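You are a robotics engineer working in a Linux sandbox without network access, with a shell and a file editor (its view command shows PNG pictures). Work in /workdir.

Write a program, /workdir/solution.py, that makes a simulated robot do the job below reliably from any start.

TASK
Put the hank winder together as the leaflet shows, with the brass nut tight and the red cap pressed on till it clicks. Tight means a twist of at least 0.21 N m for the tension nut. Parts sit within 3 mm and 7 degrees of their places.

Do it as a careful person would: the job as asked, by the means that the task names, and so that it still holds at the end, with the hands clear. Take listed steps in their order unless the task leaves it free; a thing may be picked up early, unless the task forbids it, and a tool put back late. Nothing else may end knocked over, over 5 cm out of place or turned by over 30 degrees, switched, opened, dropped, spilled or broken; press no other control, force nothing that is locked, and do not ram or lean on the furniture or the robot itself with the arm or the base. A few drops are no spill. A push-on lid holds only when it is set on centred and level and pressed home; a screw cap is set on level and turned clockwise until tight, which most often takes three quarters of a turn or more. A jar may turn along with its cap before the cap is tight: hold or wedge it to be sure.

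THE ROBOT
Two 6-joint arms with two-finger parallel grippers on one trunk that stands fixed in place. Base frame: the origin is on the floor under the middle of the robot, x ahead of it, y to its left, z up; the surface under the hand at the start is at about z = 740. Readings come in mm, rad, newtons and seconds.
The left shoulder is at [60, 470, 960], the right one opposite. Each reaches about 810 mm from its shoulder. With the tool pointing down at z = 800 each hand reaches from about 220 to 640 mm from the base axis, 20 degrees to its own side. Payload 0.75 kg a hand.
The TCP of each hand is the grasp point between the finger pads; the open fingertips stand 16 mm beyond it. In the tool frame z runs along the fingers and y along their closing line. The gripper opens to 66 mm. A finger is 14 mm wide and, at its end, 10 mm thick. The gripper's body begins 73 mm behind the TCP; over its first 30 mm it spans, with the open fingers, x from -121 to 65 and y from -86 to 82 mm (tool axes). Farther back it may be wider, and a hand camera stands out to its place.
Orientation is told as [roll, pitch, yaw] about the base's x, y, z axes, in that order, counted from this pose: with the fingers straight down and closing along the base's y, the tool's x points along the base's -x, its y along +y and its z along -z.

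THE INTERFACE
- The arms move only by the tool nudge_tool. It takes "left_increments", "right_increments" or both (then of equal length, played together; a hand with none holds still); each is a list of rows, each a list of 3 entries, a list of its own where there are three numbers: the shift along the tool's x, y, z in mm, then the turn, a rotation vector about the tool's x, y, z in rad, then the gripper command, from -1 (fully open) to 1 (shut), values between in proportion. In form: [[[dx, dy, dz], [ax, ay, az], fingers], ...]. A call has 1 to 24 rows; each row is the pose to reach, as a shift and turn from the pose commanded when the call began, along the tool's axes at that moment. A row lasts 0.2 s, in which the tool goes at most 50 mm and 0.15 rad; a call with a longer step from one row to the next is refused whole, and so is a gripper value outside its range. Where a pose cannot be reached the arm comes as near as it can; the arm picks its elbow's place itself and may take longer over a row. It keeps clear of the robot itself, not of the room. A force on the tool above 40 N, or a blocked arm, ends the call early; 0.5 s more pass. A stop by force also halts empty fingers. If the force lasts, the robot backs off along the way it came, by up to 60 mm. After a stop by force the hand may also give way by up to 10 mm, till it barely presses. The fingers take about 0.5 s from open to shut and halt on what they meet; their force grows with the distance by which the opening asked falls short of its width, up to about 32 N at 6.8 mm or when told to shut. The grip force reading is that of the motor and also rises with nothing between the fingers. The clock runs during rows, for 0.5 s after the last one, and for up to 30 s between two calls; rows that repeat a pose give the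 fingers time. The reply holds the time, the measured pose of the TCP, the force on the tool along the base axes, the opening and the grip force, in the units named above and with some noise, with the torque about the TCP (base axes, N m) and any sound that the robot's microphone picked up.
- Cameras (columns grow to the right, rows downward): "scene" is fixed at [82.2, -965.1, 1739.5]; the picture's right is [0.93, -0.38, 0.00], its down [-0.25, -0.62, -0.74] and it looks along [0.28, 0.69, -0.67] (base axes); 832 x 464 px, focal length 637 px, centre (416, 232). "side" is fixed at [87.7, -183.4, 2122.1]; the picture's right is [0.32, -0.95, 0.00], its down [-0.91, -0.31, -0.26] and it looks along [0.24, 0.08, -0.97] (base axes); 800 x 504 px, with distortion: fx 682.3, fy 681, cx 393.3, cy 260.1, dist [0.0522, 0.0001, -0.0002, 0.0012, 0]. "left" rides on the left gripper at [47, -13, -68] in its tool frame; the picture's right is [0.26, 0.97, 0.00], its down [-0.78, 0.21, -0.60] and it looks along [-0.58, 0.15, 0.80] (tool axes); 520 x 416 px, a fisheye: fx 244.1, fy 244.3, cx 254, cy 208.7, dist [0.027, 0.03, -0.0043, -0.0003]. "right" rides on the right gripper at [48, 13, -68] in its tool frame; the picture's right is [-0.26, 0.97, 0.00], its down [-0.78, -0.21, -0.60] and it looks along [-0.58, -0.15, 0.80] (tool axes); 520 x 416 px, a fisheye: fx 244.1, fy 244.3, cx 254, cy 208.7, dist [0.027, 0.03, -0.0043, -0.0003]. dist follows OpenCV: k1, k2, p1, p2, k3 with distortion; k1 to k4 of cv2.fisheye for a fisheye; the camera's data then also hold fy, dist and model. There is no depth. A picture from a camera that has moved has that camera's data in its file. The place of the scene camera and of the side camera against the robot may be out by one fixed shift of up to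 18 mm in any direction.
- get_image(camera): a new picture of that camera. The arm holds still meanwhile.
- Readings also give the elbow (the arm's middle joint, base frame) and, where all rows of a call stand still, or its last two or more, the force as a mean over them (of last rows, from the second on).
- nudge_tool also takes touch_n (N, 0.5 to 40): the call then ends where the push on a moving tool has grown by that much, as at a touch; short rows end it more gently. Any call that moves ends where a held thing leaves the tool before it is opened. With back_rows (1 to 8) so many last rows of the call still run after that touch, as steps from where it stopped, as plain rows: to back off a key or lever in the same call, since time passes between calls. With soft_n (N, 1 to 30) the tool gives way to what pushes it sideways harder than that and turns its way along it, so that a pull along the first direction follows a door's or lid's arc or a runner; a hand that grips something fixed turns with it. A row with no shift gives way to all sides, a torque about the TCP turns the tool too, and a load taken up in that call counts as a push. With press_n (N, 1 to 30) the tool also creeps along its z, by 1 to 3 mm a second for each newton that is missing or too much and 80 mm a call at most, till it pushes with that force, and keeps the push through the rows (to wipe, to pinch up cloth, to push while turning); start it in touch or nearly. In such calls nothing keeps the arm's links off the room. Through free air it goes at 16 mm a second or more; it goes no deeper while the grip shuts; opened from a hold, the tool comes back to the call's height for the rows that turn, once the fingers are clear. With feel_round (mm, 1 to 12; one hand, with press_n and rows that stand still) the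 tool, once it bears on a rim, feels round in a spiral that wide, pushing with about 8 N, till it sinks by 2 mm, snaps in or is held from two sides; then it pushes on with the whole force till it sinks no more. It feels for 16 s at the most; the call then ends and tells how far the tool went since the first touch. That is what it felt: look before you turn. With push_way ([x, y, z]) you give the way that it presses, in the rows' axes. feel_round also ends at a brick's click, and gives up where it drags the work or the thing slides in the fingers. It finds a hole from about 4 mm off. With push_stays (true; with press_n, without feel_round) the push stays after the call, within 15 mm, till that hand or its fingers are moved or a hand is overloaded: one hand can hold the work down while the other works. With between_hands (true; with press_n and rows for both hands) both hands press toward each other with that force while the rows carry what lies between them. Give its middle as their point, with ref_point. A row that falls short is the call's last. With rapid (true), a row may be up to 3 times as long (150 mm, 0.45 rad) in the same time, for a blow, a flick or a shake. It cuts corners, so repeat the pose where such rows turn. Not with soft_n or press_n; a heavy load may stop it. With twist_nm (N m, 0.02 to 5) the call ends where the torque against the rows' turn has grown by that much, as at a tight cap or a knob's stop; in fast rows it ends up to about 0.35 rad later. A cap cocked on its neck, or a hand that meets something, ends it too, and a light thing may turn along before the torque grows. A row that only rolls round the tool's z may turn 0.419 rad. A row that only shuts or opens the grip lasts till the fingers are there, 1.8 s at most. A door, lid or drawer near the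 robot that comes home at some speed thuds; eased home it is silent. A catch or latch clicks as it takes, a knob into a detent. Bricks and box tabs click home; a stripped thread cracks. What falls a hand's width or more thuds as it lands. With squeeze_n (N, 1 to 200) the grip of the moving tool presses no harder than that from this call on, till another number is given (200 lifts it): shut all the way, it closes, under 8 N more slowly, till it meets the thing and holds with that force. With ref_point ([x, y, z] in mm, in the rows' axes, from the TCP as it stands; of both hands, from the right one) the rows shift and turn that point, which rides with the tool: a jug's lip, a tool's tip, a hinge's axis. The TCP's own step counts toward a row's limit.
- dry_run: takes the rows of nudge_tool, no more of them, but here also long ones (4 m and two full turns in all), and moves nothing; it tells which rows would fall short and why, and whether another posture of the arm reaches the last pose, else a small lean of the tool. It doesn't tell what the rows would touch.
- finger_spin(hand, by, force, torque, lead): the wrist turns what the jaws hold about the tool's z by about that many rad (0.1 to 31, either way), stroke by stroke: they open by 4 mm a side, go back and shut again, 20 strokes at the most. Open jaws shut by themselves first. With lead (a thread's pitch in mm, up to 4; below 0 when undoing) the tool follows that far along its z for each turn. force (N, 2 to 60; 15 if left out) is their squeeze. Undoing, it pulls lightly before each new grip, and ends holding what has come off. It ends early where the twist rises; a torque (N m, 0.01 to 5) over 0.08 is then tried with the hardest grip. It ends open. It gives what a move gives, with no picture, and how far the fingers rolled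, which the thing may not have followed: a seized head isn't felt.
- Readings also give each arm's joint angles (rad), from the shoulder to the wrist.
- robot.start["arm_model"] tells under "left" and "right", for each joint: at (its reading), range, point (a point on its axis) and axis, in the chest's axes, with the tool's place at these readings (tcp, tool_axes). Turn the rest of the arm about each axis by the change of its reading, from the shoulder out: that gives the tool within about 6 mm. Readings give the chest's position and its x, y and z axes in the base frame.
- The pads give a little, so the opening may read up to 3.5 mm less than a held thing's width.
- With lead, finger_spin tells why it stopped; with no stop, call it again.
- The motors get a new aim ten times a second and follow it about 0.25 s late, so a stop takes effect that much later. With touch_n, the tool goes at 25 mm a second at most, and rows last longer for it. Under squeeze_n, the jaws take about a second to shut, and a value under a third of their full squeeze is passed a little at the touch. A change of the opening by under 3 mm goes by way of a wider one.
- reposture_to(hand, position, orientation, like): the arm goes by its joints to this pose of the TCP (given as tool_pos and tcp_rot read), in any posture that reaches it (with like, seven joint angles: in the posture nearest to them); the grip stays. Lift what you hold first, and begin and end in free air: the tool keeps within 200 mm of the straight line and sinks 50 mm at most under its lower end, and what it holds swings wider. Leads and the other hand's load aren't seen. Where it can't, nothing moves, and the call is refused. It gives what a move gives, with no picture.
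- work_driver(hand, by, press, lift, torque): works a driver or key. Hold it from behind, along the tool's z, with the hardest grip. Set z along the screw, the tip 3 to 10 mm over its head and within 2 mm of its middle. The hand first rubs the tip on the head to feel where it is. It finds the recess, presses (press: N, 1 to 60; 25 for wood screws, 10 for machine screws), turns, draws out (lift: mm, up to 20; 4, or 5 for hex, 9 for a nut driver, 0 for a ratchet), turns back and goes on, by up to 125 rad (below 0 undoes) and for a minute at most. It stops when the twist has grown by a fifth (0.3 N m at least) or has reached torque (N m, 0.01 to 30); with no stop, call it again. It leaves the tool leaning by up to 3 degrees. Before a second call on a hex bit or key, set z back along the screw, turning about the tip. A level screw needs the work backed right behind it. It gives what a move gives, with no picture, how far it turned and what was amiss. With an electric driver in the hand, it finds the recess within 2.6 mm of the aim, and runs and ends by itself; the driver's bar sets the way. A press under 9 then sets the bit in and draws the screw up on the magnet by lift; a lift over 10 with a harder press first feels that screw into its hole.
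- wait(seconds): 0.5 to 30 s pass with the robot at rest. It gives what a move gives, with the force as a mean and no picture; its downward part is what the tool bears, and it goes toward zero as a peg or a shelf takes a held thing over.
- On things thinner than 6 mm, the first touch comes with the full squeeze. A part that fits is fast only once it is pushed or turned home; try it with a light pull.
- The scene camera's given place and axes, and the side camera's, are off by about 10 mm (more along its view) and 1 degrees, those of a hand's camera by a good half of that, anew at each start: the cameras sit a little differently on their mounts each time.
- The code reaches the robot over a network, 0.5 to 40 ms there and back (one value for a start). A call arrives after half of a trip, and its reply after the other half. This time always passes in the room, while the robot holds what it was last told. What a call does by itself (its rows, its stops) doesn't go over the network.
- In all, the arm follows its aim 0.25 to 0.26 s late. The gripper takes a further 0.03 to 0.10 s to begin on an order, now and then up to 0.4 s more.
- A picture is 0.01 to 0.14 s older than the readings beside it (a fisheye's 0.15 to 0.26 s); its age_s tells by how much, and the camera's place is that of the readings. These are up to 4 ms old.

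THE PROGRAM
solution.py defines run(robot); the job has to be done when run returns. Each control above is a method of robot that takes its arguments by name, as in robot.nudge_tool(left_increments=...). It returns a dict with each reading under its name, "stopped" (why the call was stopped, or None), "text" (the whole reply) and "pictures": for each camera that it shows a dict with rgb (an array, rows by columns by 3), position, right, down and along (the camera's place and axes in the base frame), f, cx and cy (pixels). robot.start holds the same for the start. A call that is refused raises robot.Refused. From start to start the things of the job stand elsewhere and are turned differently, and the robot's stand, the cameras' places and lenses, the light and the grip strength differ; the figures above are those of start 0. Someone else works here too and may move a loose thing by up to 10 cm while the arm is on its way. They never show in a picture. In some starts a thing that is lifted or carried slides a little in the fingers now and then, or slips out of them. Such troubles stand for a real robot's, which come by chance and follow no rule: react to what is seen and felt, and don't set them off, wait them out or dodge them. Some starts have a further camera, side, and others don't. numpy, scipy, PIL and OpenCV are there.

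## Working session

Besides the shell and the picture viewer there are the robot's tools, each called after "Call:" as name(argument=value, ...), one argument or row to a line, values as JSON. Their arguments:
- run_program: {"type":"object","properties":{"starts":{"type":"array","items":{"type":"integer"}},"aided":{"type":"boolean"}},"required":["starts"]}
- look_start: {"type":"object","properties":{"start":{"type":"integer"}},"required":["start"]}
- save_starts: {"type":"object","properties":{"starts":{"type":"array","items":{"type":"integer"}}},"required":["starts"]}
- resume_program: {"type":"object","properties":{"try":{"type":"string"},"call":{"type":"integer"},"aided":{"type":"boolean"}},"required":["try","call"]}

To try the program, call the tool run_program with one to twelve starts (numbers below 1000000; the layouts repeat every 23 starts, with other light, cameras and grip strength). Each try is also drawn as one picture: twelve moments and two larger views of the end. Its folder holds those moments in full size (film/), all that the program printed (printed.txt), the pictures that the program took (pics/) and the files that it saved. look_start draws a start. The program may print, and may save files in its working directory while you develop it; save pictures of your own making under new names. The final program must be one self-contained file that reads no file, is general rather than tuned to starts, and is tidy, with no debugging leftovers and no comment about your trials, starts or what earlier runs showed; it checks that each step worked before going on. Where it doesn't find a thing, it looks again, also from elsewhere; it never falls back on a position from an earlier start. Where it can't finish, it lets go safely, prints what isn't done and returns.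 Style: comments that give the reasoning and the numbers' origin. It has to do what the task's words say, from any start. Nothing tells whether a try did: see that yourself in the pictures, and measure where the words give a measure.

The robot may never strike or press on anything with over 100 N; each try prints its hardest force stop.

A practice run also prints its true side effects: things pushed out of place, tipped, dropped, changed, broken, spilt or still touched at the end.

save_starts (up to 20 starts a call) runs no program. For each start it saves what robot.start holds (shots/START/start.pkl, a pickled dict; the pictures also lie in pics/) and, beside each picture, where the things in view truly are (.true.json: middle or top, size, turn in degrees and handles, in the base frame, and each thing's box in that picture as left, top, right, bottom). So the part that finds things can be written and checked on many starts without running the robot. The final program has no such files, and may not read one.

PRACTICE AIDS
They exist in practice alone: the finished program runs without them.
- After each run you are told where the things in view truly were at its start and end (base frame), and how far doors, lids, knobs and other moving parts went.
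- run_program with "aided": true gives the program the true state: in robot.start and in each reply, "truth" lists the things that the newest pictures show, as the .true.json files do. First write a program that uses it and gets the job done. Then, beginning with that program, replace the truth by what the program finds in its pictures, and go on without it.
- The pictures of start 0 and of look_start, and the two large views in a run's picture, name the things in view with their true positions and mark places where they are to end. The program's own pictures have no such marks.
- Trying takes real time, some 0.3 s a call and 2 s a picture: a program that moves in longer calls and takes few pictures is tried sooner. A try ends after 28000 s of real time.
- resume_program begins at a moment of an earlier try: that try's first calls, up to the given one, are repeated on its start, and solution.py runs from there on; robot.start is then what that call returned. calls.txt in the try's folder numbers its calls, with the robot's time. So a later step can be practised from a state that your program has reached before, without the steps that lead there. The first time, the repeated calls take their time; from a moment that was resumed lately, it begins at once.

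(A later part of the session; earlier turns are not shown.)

```bash
cd /workdir && cat src/h_task.py
```

```text
# ------------------------------------------------------------------------------------------------ taking and leaving

class Handler(Worker):
    """Picks loose parts up and sets them down."""

    nut_tight = False

    def seat_of(self, part):
        """Each part rests on the one before it; the pegs go into the winding arm wherever that points."""
        shape, base, arm = part.shape, self.room.base, self.part(ARM)
        if shape is PEG:
            x = PEG_HOLE if part is self.part(PEG) else -PEG_HOLE
            T = arm.pose if arm.fitted else self.seat_of(arm).pose
            return Seat(T @ at((x, 0, ARM.height - PIN_LENGTH)) @ spins(PEG), PIN_LENGTH)
        tip, stack = next((tip, stack) for tip, stack in STACKS if shape in stack)
        z = BASE_TOP + sum(below.height for below in stack[:stack.index(shape)])
        z += NUT_THREAD if shape is NUT and not self.nut_tight else 0
        return Seat(base @ pose((shape is ARM) * 90 * DEG * Z, (tip[0], tip[1], z)) @ spins(shape), tip[2] - z)

    def part(self, shape):
        return next(part for part in self.room.parts if part.shape is shape)

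    def planner(self, part):
        return Planner(self.room, self.hands, part, self.seat_of(part))

    def in_the_way(self, part):
        """The loose part that keeps this one from being moved, and the places that it has to keep away from.

        The others are thought away, nearest first, until there is a way.
        """
        shoulder = min(SHOULDER.values(), key=lambda place: norm(place - part.middle))
        behind = part.middle + 70 * unit((shoulder - part.middle) * (1, 1, 0))
        others = sorted(self.room.loose(besides=part), key=lambda other: norm(other.middle - behind))
        poses = [other.pose for other in others]
        try:
            for other in others:
                other.pose = None
                move = self.planner(part).plan()
                if move:
                    return other, [behind, place_of(move.seat.pose)]
        finally:
            for other, T in zip(others, poses):
                other.pose = T
        part.lose(part.middle)
        raise Trouble(f"no way to take hold of it at {part.last_seen.round()}")

    def above(self, part, tool, height):
        """The tool pose drawn back until the fingertips are height over the top of the part."""
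        top = apply(part.pose, part.shape.solid)[:, 2].max()
        return at(max(top + height - apply(tool, TIPS)[2], height) * way_out(tool)) @ tool

    def lookout(self, part, tool):
        """The tool pose drawn back until the part can be seen whole and the open gripper clears its neighbours."""
        poses = np.array([self.above(part, tool, height) for height in range(24, 90, 6)])
        gaps = self.room.heights().widened(6).gap(poses, np.vstack([BODY, gripper_fingers(OPEN)]))
        return poses[np.minimum(gaps, 5).argmax()]

    def approach(self, part, away_from=()):
        """Bring a hand above the part and look; give the move that takes it from where it is seen to be."""
        move = self.planner(part).plan(None, away_from)
        for _ in range(3):
            if move is None:
                break
            hand, before = move.hand, part.pose
            self.travel(hand, self.lookout(part, move.tool))
            self.notice(self.look(hand), part)
            # The tool follows the part's middle and tilt, but not the meaningless spin of a round one.
            shift = aligned(part.shape, part.pose, before) @ inv(before)
            move.tool = shift @ move.tool
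            cost = Space(self.room, part).costs(hand, move.tool[None], move.grasp.opening, picking=True)
            if norm(turn_of(shift)) < 8 * DEG and cost < np.inf:
                break
            move = self.planner(part).plan(hand, away_from)
        return move

    def notice(self, view, part):
        """Check that the part, and those round it, are still where they were.

        One picture may show little of a part, above all of polished steel, so in doubt it looks from other sides.
        """
        doubted = [other for other in self.room.loose(besides=part) if self.room.gone(other, view)]
        doubted += [] if self.confirm(part, view) else [part]
        for other in doubted:
            other.lose(other.middle)
        if doubted:
            self.search(doubted, doubted[-1].last_seen)
        moved = [other for other in doubted if other.pose is None or norm(other.middle - other.last_seen) > 8]
        if moved:
            raise Trouble("not where it was: " + ", ".join(other.shape.name for other in moved))

    def straddle(self, part, move):
        """Bring the open fingers down on either side of the part."""
        hand, out = move.hand, way_out(move.tool)
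        ready, close = self.above(part, move.tool, 8), at(7 * out) @ move.tool
        if norm(hand.miss(ready, BITE)[:2]) > 12 or angle(hand.tool[:3, 1], ready[:3, 1]) > 10 * DEG:
            self.travel(hand, self.lookout(part, move.tool))
        hand.opening = move.grasp.opening
        hand.go(ready)
        hand.settle(ready, BITE, 1.5)
        if hand.lower(close, BITE, 15, out) < 4:
            hand.steer(at(-2.5 * out) @ close, BITE, True)
        hand.lower(move.tool, BITE, 3, out)
        miss = hand.miss(move.tool, BITE)
        if miss[2] > 4 or norm(miss[:2]) > 4:
            hand.go(self.lookout(part, hand.tool))
            raise Trouble("the fingers are held up")

    def take(self, part, move):
        hand, shape = move.hand, part.shape
        part.failed.append(move.tool)  # until it is lifted
        self.straddle(part, move)
        hand.grip(0, squeeze_n=200)
        self.calibration.loosen(BOARD, 0.7)
        # The opening reads about 1 mm less than the width held.
        if not move.grasp.width - 4 < hand.width < (2 * shape.radius if shape.round else move.grasp.width) + 2:
            width = hand.width
            hand.grip(min(max(move.grasp.opening, width + 10), OPEN))
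            hand.go(self.lookout(part, hand.tool))
            part.lose(part.middle)
            raise Trouble(f"the fingers closed to {width} mm, not to its {move.grasp.width} mm")
        hand.load, part.pose = Load(part, move.grasp, move.tool), None
        hand.go(at(30 * Z) @ hand.tool, 7)  # straight up, out of any cup or holder
        part.failed.clear()
        self.draw_in(hand)

    def draw_in(self, hand):
        """Before a load is raised over the other parts, bring it in from the table's edges, as far as there is room."""
        heights, points, start = self.room.heights().widened(10), self.bulk(hand), hand.tool
        shifts = grid(np.arange(0, 121, 20), np.arange(-120, 61, 20), (0, 15))
        x, y, _ = (apply(start @ hand.load.pose, hand.load.part.shape.middle) + shifts).T
        leeway = np.minimum(x - self.room.near_edge, self.room.left_edge - y)
        for shift in shifts[np.argsort(np.maximum(TUMBLE - leeway, 0) + 0.4 * norm(shifts) + shifts[:, 2])]:
            if not shift.any():
                return
            q, path = hand.joints_for(at(shift) @ start), hand.line(at(shift) @ start, 12)
            if (room_to_limits(q) > 0 and q[2] > min(STRETCHED, hand.q[2])
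                    and heights.gap(hand.tool_at(path), points).min() > 8):
                hand.play([*path, path[-1]])
                return

    def drag(self, part):
        """Draw a part that no grasp reaches nearer, with the shut fingers on it. False if there is no way to."""
        move = self.planner(part).pull()
        if move:
            self.travel(move.hand, self.lookout(part, move.tool))
            self.notice(self.look(move.hand), part)
            move = self.planner(part).pull()
        if move is None:
            return False
        hand, pressed = move.hand, at(-5 * Z) @ move.tool  # with 5 to 10 N; the pads hold better than the table does
        self.travel(hand, self.lookout(part, move.tool))
        hand.grip(0, squeeze_n=10)
        hand.settle(at(8 * Z) @ move.tool, TIPS, 1)
        hand.lower(pressed, TIPS, 3)
        hand.play(hand.line(move.seat.pose @ inv(part.pose) @ pressed, 5, pressed), pressing=True)
        hand.go(at(30 * Z) @ hand.tool)
        hand.grip(OPEN)
        part.lose(apply(move.seat.pose, part.shape.middle))
        return True

    def measure(self, load, view):
        """A part's pose in the fingers, or None. They centre it and line it up, but it may slide or tilt between them.

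        One picture tells depth and tilt poorly, so a pose far from the last one has to fit clearly better.
        """
        def fit(xs, zs, tilts, shift, tilt):
            x, z, tilts = grid(xs, zs, tilts).T
            guesses = at(BITE + np.c_[x, 0 * x, z]) @ about(Y, tilts * DEG) @ at(-BITE) @ load.pose
            return Fit(load.part.shape, [view], view.tool @ guesses, (4, 3, 2, 1.2, 0.8),
                       (shift, 0.5, shift, 0.015, tilt, 0.015), view.tool)

        best = fit((0, 2, -2), (0, 2, -2), [0], 1.5, 0.025)
        if best.quality < 0.6:
            far = fit(range(-14, 15, 7), range(-7, 22, 7), range(-75, 76, 15), 6, 0.3)
            best = far if far.score > 1.25 * max(best.score, 0) + 3 else best
        return aligned(load.part.shape, inv(view.tool) @ best.pose, load.pose) if best.good else None

    def hover(self, hand, seat):
        """Carry the load to above its seat and measure it there. Gives the pose in which it is to be let go."""
        load = hand.load
        for attempt in range(4):
            tools = at(3 * Z) @ seat.poses @ load.tool
            costs = Space(self.room, load.part).costs(hand, tools, load.opening, seat.depth + 20, near=True)
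            if costs.min() == np.inf:
                raise Trouble("as it lies in the fingers, it cannot be put there")
            before, choice = load.pose, costs.argmin()
            self.travel(hand, at((seat.depth + 20) * Z) @ tools[choice])
            view = self.look_at_base(hand, 0.7) if seat.final else self.look(hand)
            seen = self.measure(load, view)
            load.pose = before if seen is None else seen
            if seat.final:
                if BASE not in view.edges and attempt == 0:
                    self.follow_base()
                    seen = None
                elif load.part.shape is PEG:
                    self.follow_arm([view])
                seat = self.seat_of(load.part)
            if seen is not None and norm(turn_of(seen @ inv(before))) < 5 * DEG:
                break
        return seat.poses[choice]

    def follow_arm(self, views):
        """The fitted winding arm is free to turn on its spindle. False if the pictures do not show where it points."""
        arm = self.part(ARM)
        guesses = np.concatenate([[arm.pose], self.seat_of(arm).pose @ about(Z, np.arange(-90, 90, 5) * DEG)])
        fit = Fit(BAR, views, guesses, (4, 3, 2, 1.2, 0.8), (0.3, 0.3, 0.1, 0.001, 0.001, 0.2))
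        seen = fit.quality > 0.33 and fit.edges > 15  # by its edges alone, as cap and pegs hide much of its blue
        if seen:
            arm.pose = aligned(ARM, fit.pose, arm.pose)
        for part in self.room.parts:
            if part.shape is PEG and part.fitted:
                part.pose = self.seat_of(part).pose
        return seen

    def let_go(self, hand):
        load, hand.load = hand.load, None
        load.part.pose, load.part.views = hand.tool @ load.pose, []
        hand.grip(load.opening)
        hand.go(self.lookout(load.part, hand.tool), 9)
        hand.grip(OPEN)

    def set_down(self, hand, seat):
        """A part that is pressed on the board drags it along, and standing pegs topple. Heights are good to 1.5 mm,
        so a squat part is let go 2 mm up; only a tall one is taken down till it touches."""
        load = hand.load
        tool, height = self.hover(hand, seat) @ load.tool, -1.5 if load.part.shape in (PEG, GUIDE) else 2
        hand.go(at(11 * Z) @ tool)
        if hand.lower(at(height * Z) @ tool, BITE, 2.5) + height > 7:
            hand.go(at(30 * Z) @ hand.tool)
            raise Trouble("something lies on the spot where it was to be set down")
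        self.let_go(hand)
        self.notice(self.look(hand), load.part)

    def put_aside(self, hand):
        """After trouble: set down what the hand still holds, on a free spot or else where it came from."""
        tried = []
        for last in (False, False, True):
            load = hand.load
            if not hand.holding:
                break
            try:
                move = Move() if last else self.planner(load.part).relay([Move(0, hand, load)], Move(), tried)
                tried += [place_of(move.seat.pose)] if move.seat else []
                self.set_down(hand, move.seat or Seat(load.origin[None]))
            except Trouble as trouble:
                print(f"Setting the {load.part.shape.name} aside: {trouble}.")
        if hand.holding:
            bottom = apply(hand.tool @ hand.load.pose, hand.load.part.shape.solid)[:, 2].min()
            hand.lower(at((TABLE - bottom) * Z) @ hand.tool, BITE, 4)
            self.let_go(hand)
        if hand.load:  # it has slipped out, somewhere near here
            hand.load.part.lose(np.r_[place_of(hand.tool)[:2], BOARD_TOP])
            hand.load = None
            hand.grip(OPEN)


# ------------------------------------------------------------------------------------------------ the job

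# A part goes on if it is within about 1.5 mm. If it does not, it is tapped on these rings, with a picture before each.
TAPS = [np.vstack([0 * X, radius * spokes(count, 0.3 * count)]) for radius, count in ((1.4, 6), (2.8, 9), (4.2, 13))]
STROKE = 2.7  # how far the wrist rolls to either side
NUT_TWIST = 0.21  # N m, as the task asks
ARM_PLAY = 1.3 * DEG  # the pegs are 65 mm out on the winding arm, so this puts them 1.5 mm off their places


class Assembler(Handler):
    def seated(self, part, T):
        """Whether a measured pose is the seat's, as far as a picture tells. A part on its spindle cannot be off
        sideways, and one that has missed it or hangs on its tip is 5 mm or more too high."""
        seat = self.seat_of(part).pose
        error = inv(seat) @ aligned(part.shape, T, seat)
        return norm(error[:2, 3]) < 5.5 and -6 < error[2, 3] < 5 and angle(axis_of(error), Z) < 12 * DEG

    def enter(self, hand, tool, depth, offsets):
        """Tap until the part sinks over its spindle or into its hole. Gives the tool pose that then has it seated."""
        mouth, probe = place_of(hand.load.pose), min(depth + 2, 9)
        for offset in offsets:
            entry = at(offset + depth * Z) @ tool
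            if hand.miss(entry, mouth)[2] < 10:
                hand.go(at(15 * Z) @ entry)
            hand.settle(at(6 * Z) @ entry, mouth, 0.35)
            # The heights are good to about 2 mm, and a chamfer takes up 1 mm more.
            if hand.lower(at(-probe * Z) @ entry, mouth, 2.5) < probe - min(depth - 2.2, 6):
                return at(hand.miss(entry, mouth) * (1, 1, 0) + offset) @ tool
        return None

    def insert(self, hand):
        """Bring the load to its seat, and see that it is there and has not just slid or tilted in the fingers."""
        load = hand.load
        # A tap beside a peg's hole turns the winding arm a little, so there it looks before each one.
        for offsets in np.vstack(TAPS[:2])[:, None] if load.part.shape is PEG else TAPS:
            seat = self.seat_of(load.part)
            target = self.hover(hand, seat)
            tool = self.enter(hand, target @ load.tool, seat.depth, offsets)
            if tool is not None:
                mouth = place_of(load.pose)
                if seat.depth > 25 and hand.lower(at(7 * Z) @ tool, mouth, 12) < 7:
                    hand.steer(at(4 * Z) @ tool, mouth, True)
                hand.lower(tool, mouth, 3)
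                if load.part.shape is CAP:
                    self.press(hand, tool, mouth)
                    if self.cap_holds:
                        return
                seen = self.measure(load, self.look_at_base(hand, 1.5))
                load.pose = load.pose if seen is None else seen
                if self.seated(load.part, hand.tool @ load.pose):
                    return
            hand.go(at(15 * Z) @ hand.tool, 5)
            self.calibration.loosen(BASE, 2)
        raise Trouble("it does not go on")

    @property
    def cap_holds(self):
        """It snaps as it goes home, and pops if it comes off again."""
        return [sound for sound in self.sounds if sound in ("snap", "click", "pop")][-1:] in (["snap"], ["click"])

    def press(self, hand, tool, point):
        """Push harder and harder until the cap is heard; that takes about 10 N, and 14 mm make up to 30 N."""
        for depth in np.arange(2, 15, 2):
            if self.cap_holds or not hand.steer(at(-depth * Z) @ tool, point, True, pressing=True):
                break
        hand.play([hand.q] * 2, pressing=True)

    def press_with_fingertips(self, cap):
        hand = self.right
        tools = self.seat_of(cap).poses @ at(CAP.height * Z) @ POINTING_DOWN @ at(-TIPS)
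        tool = tools[Space(self.room, cap).costs(hand, tools, 0).argmin()]
        self.travel(hand, at(30 * Z) @ tool)
        hand.grip(0, squeeze_n=10)
        hand.settle(at(8 * Z) @ tool, TIPS, 1)
        hand.lower(tool, TIPS, 3)
        self.press(hand, tool, TIPS)
        hand.go(at(30 * Z) @ tool)
        hand.grip(OPEN)

    def screw_down(self, nut):
        """Turn the nut clockwise stroke by stroke; it runs freely for some six turns of 1.25 mm."""
        hand, (_, _, width, _, _) = self.right, HOLDS[NUT][0]
        # At this height the fingertips stay 6 mm clear of the cone, and the nut's rim is on the broad part of the pads.
        tools = self.seat_of(nut).poses @ at((17.5 - (not self.nut_tight) * NUT_THREAD) * Z) @ POINTING_DOWN
        tool = tools[abs(hand.joints_for(tools)[:, 5] + STROKE - 0.2).argmin()]
        self.travel(hand, self.above(nut, tool, 24))
        self.look_at_base(hand, 0.7)
        centre = np.r_[place_of(self.seat_of(nut).pose)[:2], tool[2, 3]]
        hand.opening = width + 14
        free, stiff = [0.05], False  # the twists of free strokes; the wrist's own friction reads as about that much
        for _ in range(20):
            # Once the nut stops, the pads roll along it and take the hand up to 10 mm aside; so it centres anew.
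            hand.settle(frame(hand.tool[:3, 0], -Z, centre), 11 * Z, 1.5)
            hand.roll(-STROKE - hand.q[5], 0.4)
            hand.settle(frame(hand.tool[:3, 0], -Z, centre), 11 * Z, 0.7)
            hand.grip(0, squeeze_n=200 if stiff else 9)
            if abs(hand.width - width) > 4:
                break
            if stiff:
                twist = self.tighten(hand) - np.clip(np.median(free), 0, 0.1)
                self.nut_tight, stiff = twist > 1.3 * NUT_TWIST, twist > 0.3 * NUT_TWIST
            else:
                # Under this light grip the pads slip at about 0.15 N m, so the stop on twist may not come.
                stiff = not hand.roll(2 * STROKE, 0.35, twist_nm=0.15) or self.twist(hand) > 0.17
                free += [] if stiff else [self.twist(hand)]
            if self.nut_tight or hand.width < width - 10:
                break
            hand.grip(width + 14)
        hand.grip(min(hand.width, width) + 14)
        hand.go(self.above(nut, hand.tool, 24), 9)
        hand.grip(OPEN)
        view = self.check_base(hand)
        if self.nut_tight and not self.seen_seated(nut, [view]):
            self.nut_tight = False
            raise Trouble("the nut has jammed before it is down on the cone")

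    def twist(self, hand):
        """The clockwise twist that the hand gives, with the wrist's own friction in it."""
        return hand.reading[hand.side + "_torque"][2]

    def tighten(self, hand):
        """Go on in small steps with the full grip, until the twist is well over what is asked, or does not come, or
        the nut begins to leave the pads. Gives the twist; one reading is off by up to 0.1 N m, so five are averaged."""
        twists, width = [0.0] * 5, hand.width
        for step in range(30):
            hand.roll(0.02, 0.03)
            twists.append(self.twist(hand))
            twist = np.mean(twists[-5:])
            if twist > 1.8 * NUT_TWIST or step > 8 and twist < 0.5 * NUT_TWIST or hand.width < width - 1.5:
                break
        return twist

    def seen_seated(self, part, views):
        """Whether the part is seen in its seat. Before it says no, it looks from two more sides."""
        shape, views = part.shape, list(views)
        for more in (True, True, False):
            if shape is PEG:
                self.follow_arm(views)
            seat = self.seat_of(part).pose
            guesses = np.concatenate([at(height * Z) @ slid(shape, seat) for height in (0, 7, 14)])
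            fit = Fit(shape, views, guesses, (4, 3, 2, 1.2), (2, 2, 3, 0.1, 0.1, 0.2))
            if fit.good and self.seated(part, fit.pose):
                return True
            if more:
                views += self.look_round(apply(seat, shape.middle), 90, 1, views)
        return False

    def search_winder(self, part):
        """A part that is nowhere on the table may have come to rest on its spindle or beside it."""
        seat = self.seat_of(part)
        views = self.look_round(place_of(seat.pose) + seat.depth * Z, 120, 3)
        guesses = [at(np.outer(np.arange(0, seat.depth + 8, 7), Z)) @ seat.pose]
        guesses += [resting_poses(part.shape, place_of(seat.pose) + offset) for offset in 18 * spokes(5)]
        fit = Fit(part.shape, views, np.concatenate(guesses))
        if fit.good and fit.quality > 0.42:
            part.pose, part.views = fit.pose, views

    def locate(self, part):
        """Find a part that is missing. A half hidden one fits only weakly, so the second round asks for less."""
        for least in (SURE, 0):
            views = self.search([part], part.last_seen)
            if part.pose is None:
                self.search_winder(part)
            self.room.find([part], views, least)
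        return part.pose is not None

    def fit_on(self, hand):
        part = hand.load.part
        self.insert(hand)
        self.let_go(hand)
        view = self.check_base(hand)
        if not self.seen_seated(part, [view]):
            part.lose(part.middle)
            raise Trouble("it is not seen in its place")
        part.pose, part.fitted = self.seat_of(part).pose, True
        if part.shape is ARM:
            self.follow_arm([view])

    def install(self, part):
        """Find the part, take it, if need be by way of a free spot, and put it on; after trouble, begin again."""
        for _ in range(12):
            try:
                if not self.locate(part):
                    break
                if self.seated(part, part.pose):
                    part.pose, part.fitted = self.seat_of(part).pose, True
                    return
                moving, move = part, self.approach(part)
                if move is None and part.shape is ARM and self.drag(part):
                    continue
                if move is None:
                    moving, places = self.in_the_way(part)
                    move = self.approach(moving, places)
                if move is None:
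                    raise Trouble(f"the {moving.shape.name} is in its way")
                self.take(moving, move)
                if not move.seat.final:
                    self.set_down(move.hand, move.seat)
                    continue
                self.fit_on(move.hand)
                return
            except Trouble as trouble:
                print(f"The {part.shape.name}: {trouble}.")
                for hand in self.hands:
                    self.put_aside(hand)
                self.follow_base()
        else:
            raise Trouble(f"the {part.shape.name} could not be put on")
        raise Trouble(f"the {part.shape.name} could not be found")

    def make_fast(self):
        """Tighten the nut and press the cap home, once they are on; a push on the winding arm can lever the cap off."""
        for _ in range(3):
            try:
                if self.part(NUT).fitted and not self.nut_tight:
                    self.screw_down(self.part(NUT))
                if self.part(CAP).fitted and not self.cap_holds:
                    self.press_with_fingertips(self.part(CAP))
            except Trouble as trouble:
                print(f"Making the nut and the cap fast: {trouble}.")

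    def arm_turn(self):
        """How far the fitted winding arm is turned out of line with the base."""
        seat = self.seat_of(self.part(ARM)).pose
        return turn_of(inv(seat) @ self.part(ARM).pose)[2]

    def straighten(self):
        """Shut the fingers on an end of the winding arm where that should be, which turns it into line.

        The open fingers take in 10 degrees at a time. What one go has missed by, the next one allows for.
        """
        arm, bias = self.part(ARM), 0
        grasps = [[Grasp(ARM, (x, 9, OPEN, 0, 0), lean * DEG) for lean in (0, 15, -15)] for x in (70, -70)]
        for _ in range(12):
            aim = np.clip(0, self.arm_turn() - 10 * DEG, self.arm_turn() + 10 * DEG)
            moves = self.planner(arm).picks(self.seat_of(arm).pose @ about(Z, aim - bias), grasps)
            if abs(self.arm_turn()) < ARM_PLAY or not moves:
                break
            hand, tool = moves[0].hand, moves[0].tool
            self.travel(hand, self.lookout(arm, tool))
            self.straddle(arm, moves[0])
            hand.settle(tool, BITE, 0.3)
            for force in (12, 20):  # the fingers may halt at the first touch
                hand.grip(0, squeeze_n=force)
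            hand.grip(OPEN)
            hand.go(at(75 * Z) @ tool)
            if not self.follow_arm([self.check_base(hand)]):
                break
            bias += 0.6 * np.clip(self.arm_turn() - aim, -2 * DEG, 2 * DEG) * (aim == 0)

    def inspect(self):
        """Look at the whole winder from two sides and put right what has shifted. False if it has to look again."""
        self.calibration.loosen(BASE, 2)
        views = self.look_round(apply(self.room.base, np.array([0, -10, 800.0])), 130)
        self.room.map_fixtures()
        arm_seen = self.follow_arm(views)
        # The nut and the cap keep the parts under them in place.
        outermost = [part for part in self.room.parts if part.shape in (GUIDE, CAP, PEG)]
        missing = [part for part in outermost if not self.seen_seated(part, views)]
        for part in missing:
            part.lose(part.middle)
        if missing or not arm_seen:
            return False
        if abs(self.arm_turn()) > ARM_PLAY + 0.3 * DEG:  # two looks differ by about that much
            self.straighten()
            return False
        return True

    def assemble(self):
        self.survey()
        for _ in range(4):
            for part in self.room.parts:
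                if not part.fitted:
                    self.install(part)
                    self.make_fast()
            if self.inspect():
                break
            self.make_fast()
        else:
            raise Trouble("the last check of the winder keeps failing")
        if not self.nut_tight or not self.cap_holds:
            raise Trouble("the cap has not clicked" if self.nut_tight else "the nut has not come tight")


def run(robot):
    job = Assembler(robot)
    try:
        job.assemble()
        print("The winder is put together.")
    except Trouble as trouble:
        missing = [part.shape.name for part in job.room.parts if not part.fitted]
        print(f"Not done: {trouble}. Not on the winder: {', '.join(missing) or 'nothing'}.")
    for hand in job.hands:
        try:
            job.put_aside(hand)
            job.rest(hand)
        except Trouble as trouble:
            print(f"The {hand.side} hand is not back at rest: {trouble}.")
```

```bash
cd /workdir && awk '$1>=455 && $1<=705' runs/042_start5034/say.txt | cut -c1-220; cat dbg.py
```

```text
467 828 SEEN nut 52 
467 828 screw True [9, 9, -3, -3, 3, 3, 1, 1, 4, 4, 9, 9, 5, 5, 8, 8, 'T', 27, 36, 45, 43, 42, '=0.39 w 30.4 30.7']
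485 865 search 58 ['line guide [559.  -31.6 775. ] tilt 0']
485 865 MOVE 57 line guide [559.  -31.6 775. ] tilt 0 r lean 35 z 30 cost 3.3 relay tilt 0
497 893  miss [-0.9 -0.2 -1.8]
499 896  in 0 [0. 0. 0.] from edge 266 340 cpu 0.0
499 896 took w 10.9
500 897 ! r  4 : the force on the tool passed its limit at 40 N 
502 900 ! r  5 : the force on the tool passed its limit at 40 N 
504 903 ! r  3 : the force on the tool passed its limit at 40 N 
505 905 PRINT The line guide: the way is blocked.
506 907 ! r  7 : the force on the tool passed its limit at 40 N 
508 910 ! r  4 : the force on the tool passed its limit at 40 N 
509 911 ! r  3 : the force on the tool passed its limit at 40 N 
510 912 ! r  4 : the force on the tool passed its limit at 40 N 
512 916 ! r  7 : the force on the tool passed its limit at 40 N 
517 929  inhand 58 [ 1.3 -0.   2.2] tilt 0.0 
520 933   lower set_down 2.5 from [ 0.4  0.9 14. ] to [ 0.8  0.4 13.6] F 10
521 935 PRINT Setting the line guide aside: something lies on the spot where it was to be set down.
524 941  inhand 59 [-0.2  0.1  1.4] tilt 0.1 
531 948   lower set_down 2.5 from [ 0.7  1.  13.8] to [0.7 1.9 1.3] F 5
540 962 plates [ 471.1   95.4   -0.   461.5 -267.2   -0. ]
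550 978 search 65 ['peg [ 376.6 -141.7  750.9] tilt 106']
550 978 PRINT The line guide: not where it was: peg.
554 987 plates [ 471.1   95.5   -0.   461.5 -267.    -0. ]
557 992 MOVE 66 line guide [ 354.2 -167.9  766. ] tilt 0 r lean -0 z 30 cost 0.0 final
564 1002  miss [-0.9 -1.2 -1.3]
566 1005  in 0 [0. 0. 0.] from edge 68 473 cpu 0.1
566 1005 took w 17.2
570 1014  inhand 67 [-2.7  0.  -0.9] tilt 0.7 
582 1026   lower enter 2.5 from [ 1.  -0.9 12.4] to [-0.4  0.5 -0.9] F 6
582 1026  enter True calls 12 fr [0.9 1.3 1.  0.6 1.3 0.9]
586 1029   lower insert 3 from [ 0.   0.  10.1] to [0.1 0.  1.6] F 5
588 1030  inhand 68 [ 0.3 -0.1  0.1] tilt -0.2 err [-0.2  0.3  1.2]
588 1030  held 68 [-0.2  0.3  1.2] 
597 1045 plates [ 471.1   95.4   -0.   461.4 -267.4   -0. ]
597 1045 SEEN line guide 69 
608 1066 search 74 ['bush [403.9 151.6 766.5] tilt 4']
608 1066 PRINT The bush: not where it was: bush.
612 1077 plates [ 471.1   95.4   -0.   461.5 -267.1   -0. ]
616 1088 MOVE 75 bush [403.9 152.3 766.7] tilt 2 l lean -0 z 13 cost 2.0 relay tilt 0
623 1097  miss [-0.5  0.2 -1.2]
626 1102  in 1 [20. -1. -1.] from edge 115 150 cpu 0.0
626 1102 took w 24.5
629 1108  inhand 76 [-1.2  0.4  3.2] tilt -1.0 
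633 1113   lower set_down 2.5 from [ 0.5 -0.5 12.8] to [ 1.6 -2.1 12.8] F 13
634 1114 PRINT The bush: something lies on the spot where it was to be set down.
637 1117  inhand 77 [-0.7  0.5  0.1] tilt 0.1 
641 1122   lower set_down 2.5 from [ 1.  -0.1 12.6] to [ 1.3 -0.4 12.5] F 14
642 1124 PRINT Setting the bush aside: something lies on the spot where it was to be set down.
645 1130  inhand 78 [ 0.  -0.1 -0.2] tilt 0.1 
650 1136   lower set_down 2.5 from [-1.4 -1.4 10.1] to [ 1.3 -2.2  8.9] F 7
651 1138 PRINT Setting the bush aside: something lies on the spot where it was to be set down.
655 1145  inhand 79 [ 0.2 -0.1  0.1] tilt 0.0 
660 1151   lower set_down 2.5 from [-0.9 -0.4  8.7] to [ 0.   1.1 -0.6] F 4
669 1166 plates [ 471.1   95.4   -0.   461.5 -266.9   -0. ]
673 1178 MOVE 82 bush [402.9 154.  765.4] tilt 4 l lean -0 z 13 cost 2.0 relay tilt 0
680 1186  miss [ 1.2 -0.4  1. ]
683 1191  in 1 [19.  0. -1.] from edge 118 150 cpu 0.0
683 1191 took w 24.4
686 1197  inhand 83 [0.2 0.4 0.9] tilt 0.6 
689 1201   lower set_down 2.5 from [ 0.6 -1.  12.7] to [ 0.7 -1.1 12.8] F 11
690 1203 PRINT The bush: something lies on the spot where it was to be set down.
693 1206  inhand 84 [ 0.3  0.2 -0.6] tilt 0.1 
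696 1209   lower set_down 2.5 from [ 0.8  0.7 13.1] to [ 1.3 -1.7 13.5] F 9
697 1211 PRINT Setting the bush aside: something lies on the spot where it was to be set down.
700 1218  inhand 85 [-0.4  0.2  0.2] tilt 0.0 
704 1222   lower set_down 2.5 from [-1.8 -0.4  9.3] to [ 0.7 -2.3  9.2] F 8
705 1224 PRINT Setting the bush aside: something lies on the spot where it was to be set down.
import pickle,time,traceback,builtins
np.set_printoptions(precision=1,suppress=True,linewidth=170)
LIMIT=2600; import resource
LOG=[]; CALLS=[]; EXTRA={'calls':CALLS}; NOW={'t':0,'n':0}; JOB=[]
_say=open('say.txt','w'); _tr=open('trace.txt','w')
def say(*a): builtins.print('%d %.0f'%(NOW['n'],NOW['t']),*a,file=_say,flush=True)
def print(*a,**k):
    if 'file' not in k: say('PRINT',*a)
    if 'file' in k or re.match('The winder is|Not done|CRASH|pics',str(a[0])): builtins.print(*a,**k)
_look=Hand.look
def look(self):
    v=_look(self); d={k:getattr(v,k) for k in('q','width','focal','centre','dist','read_mount','white')}; d.update(png=cv2.imencode('.jpg',v.raw,[cv2.IMWRITE_JPEG_QUALITY,99,cv2.IMWRITE_JPEG_SAMPLING_FACTOR,cv2.IMWRITE_JPEG_SAMPLING_FACTOR_444])[1],side=self.side,tag=EXTRA.get('tag',''),truth=self.reading.get('truth'),time=self.reading['time'],state=self.calibration.state.copy(),load=self.load and (self.load.part.shape.name,self.load.tool,self.load.pose),call=NOW['n'],parts=[(p.pose,p.fitted) for p in JOB[0].room.parts]); v.n=len(LOG); v.log=d; LOG.append(d); return v
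Hand.look=look
def save(job): r=job.room; EXTRA['room']=(r.leaflet,r.near_edge,r.left_edge); pickle.dump((LOG,job.calibration.state,EXTRA),open('log.pkl','wb'))
def deg(a): return np.round(np.degrees(a),1)
def desc(T,shape): return '%s %s tilt %.0f'%(shape.name,apply(T,shape.middle).round(1),np.degrees(angle(axis_of(T),Z))) if T is not None else shape.name+' NONE'
class Spy:
    def __init__(s,r): s.r=r; s.start=r.start; s.Refused=r.Refused
    def __getattr__(s,name):
        def call(**k):
            o=getattr(s.r,name)(**k); NOW['n']+=1
            if name=='get_image':
                if 'heard' in o.get('text',''): say('! image heard')
                return o
            if o['time']>LIMIT: raise SystemError('time limit')
            NOW['t']=o['time']; side=k.get('hand') or ('left' if 'left_increments' in k else 'right')
            rows=k.get(side+'_increments',[]); extra=[l for l in o['text'].split('\n') if not re.match(r'(left_|right_|time|chest|\w+ joints allow|stops so far)',l)]
            print(NOW['n'],'%.1f'%o['time'],side[0],len(rows),{a:b for a,b in k.items() if 'incr' not in a} or '',np.array(o[side+'_tool_pos']),'F',np.array(o[side+'_ft_force']),'w',o[side+'_width'],'q',np.array2string(np.array(o[side+'_joint angles'])[[0,1,3,4,5,6]],precision=2),' '.join(extra)[:300],file=_tr,flush=True)
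            if o['stopped'] or 'heard' in o['text'] or 'out of reach' in o['text']: say('!',side[0],re.sub(r'stopped in row|\(\w+ hand\)|\(the readings.*?\)|; the commanded.*?one','',' '.join(extra))[:120])
            return o
        return call
def wrap(cls,name,after=None,before=None):
    f=getattr(cls,name)
    def g(self,*a,**k):
        b=before(self,*a,**k) if before else None; n=NOW['n']; r=f(self,*a,**k)
        if after: after(self,r,b,NOW['n']-n,*a,**k)
        return r
    setattr(cls,name,g)
F=lambda h:np.array(h.reading[h.side+'_ft_force'])
wrap(Worker,'__init__',lambda s,*a:JOB.append(s))
wrap(Worker,'survey',lambda s,*a:say('survey',len(LOG),'leaflet',s.room.leaflet is not None and place_of(s.room.leaflet),'missing',[p.shape.name for p in s.room.parts if p.pose is None]))
wrap(Worker,'search',lambda s,r,b,n,parts,*a:n and say('search',len(LOG),[desc(p.pose,p.shape) for p in parts]))
wrap(Worker,'find_plate',lambda s,r,*a:say('plate',r.n,s.calibration.state[30:]))
wrap(Worker,'follow_base',lambda s,*a:say('plates',s.calibration.state[30:]))
wrap(Worker,'look_at_base',lambda s,r,b,*a:(BASE not in r.edges or norm(s.calibration.state[33:35]-b[33:35])>1) and say('base',r.n,BASE in r.edges,(s.calibration.state-b)[33:]*(1,1,57.3)),lambda s,*a:s.calibration.state.copy())
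wrap(Handler,'take',lambda s,r,b,n,p,m:say('took w',m.hand.width),lambda s,p,m:say('MOVE',len(LOG)-1,desc(p.pose,p.shape),m.hand.side[0],'lean %.0f z %.0f'%(np.degrees(np.arctan2(-m.grasp.tool[0,2]-m.grasp.tool[1,2],-m.grasp.tool[2,2])),apply(m.grasp.tool,BITE)[2]),'cost %.1f'%m.cost,'final' if m.seat.final else 'relay tilt %.0f'%np.degrees(angle(axis_of(m.seat.pose),Z))))
wrap(Handler,'draw_in',lambda s,r,b,n,h:say(' in',n,(place_of(h.tool)-b[0]).round(),'from edge %.0f %.0f'%(b[1][0]-s.room.near_edge,s.room.left_edge-b[1][1]),'cpu %.1f'%(time.process_time()-b[2])),lambda s,h:(place_of(h.tool),apply(h.tool@h.load.pose,h.load.part.shape.middle),time.process_time()))
wrap(Handler,'drag',lambda s,r,*a:say('DRAG',r))
wrap(Handler,'straddle',lambda s,r,b,n,p,m:say(' miss',m.hand.miss(m.tool,BITE)))
def _m(s,r,b,n,l,v):
    v.log['seen']=r; v.log['by']=_caller()
    if r is None: return say(' inhand',v.n,'NONE')
    d=r@inv(l.pose); e=place_of(v.tool@r-s.seat_of(l.part).pose); say(' inhand',v.n,apply(d,BITE)-BITE,'tilt',deg(turn_of(d)[1]),'err %s'%e if norm(e)<15 else '')
wrap(Handler,'measure',_m)
import inspect as _i
def _caller(): return _i.currentframe().f_back.f_back.f_back.f_code.co_name
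wrap(Hand,'lower',lambda h,r,b,n,g,p,step,*a:_caller()!='straddle' and say('  lower',_caller(),step,'from',b,'to',h.miss(g,p),'F %.0f'%F(h)[2]),lambda h,g,p,*a:h.miss(g,p))
wrap(Assembler,'seen_seated',lambda s,r,b,n,p,v:say('SEEN' if r else 'NOT SEEN',p.shape.name,v[0].n,'+%d'%n if n else ''))
wrap(Assembler,'enter',lambda s,r,b,n,h,*a:say(' enter',r is not None,'calls',n,'fr',h.friction))
wrap(Assembler,'seated',lambda s,r,b,n,p,T:_caller()=='insert' and say(' held',len(LOG)-1,place_of(T-s.seat_of(p).pose),'' if r else 'DOUBT'))
wrap(Assembler,'search_winder',lambda s,r,b,n,p:say('on winder',len(LOG),desc(p.pose,p.shape)))
wrap(Assembler,'press_with_fingertips',lambda s,*a:say('FINGERTIPS',s.cap_holds))
TW=[]
wrap(Assembler,'twist',lambda s,r,*a:TW.append(round(r*100)))
wrap(Assembler,'screw_down',lambda s,*a:(say('screw',s.nut_tight,TW),TW.clear()))
wrap(Assembler,'tighten',lambda s,r,b,n,h:TW.append('=%.2f w %.1f %.1f'%(r,b,h.width)),lambda s,h:(TW.append('T'),h.width)[1])
wrap(Assembler,'press',lambda s,r,b,n,h,t,p:say(' press',n,s.cap_holds,h.miss(t,p)))
wrap(Assembler,'straighten',lambda s,*a:say('STRAIGHTENED'))
wrap(Handler,'follow_arm',lambda s,r,*a:say(' arm' if r else ' ARM UNSEEN',deg(turn_of(inv(s.seat_of(s.part(ARM)).pose)@s.part(ARM).pose)[2]),place_of(inv(s.seat_of(s.part(ARM)).pose)@s.part(ARM).pose)))
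_run=run
def run(robot):
    try: _run(Spy(robot))
    except Exception: say(traceback.format_exc()); print('CRASH')
    finally:
        save(JOB[0]); print('pics',len(LOG),'cpu %.0f'%time.process_time(),'mem',resource.getrusage(0).ru_maxrss//1024,'fitted',sum(p.fitted for p in JOB[0].room.parts))
```

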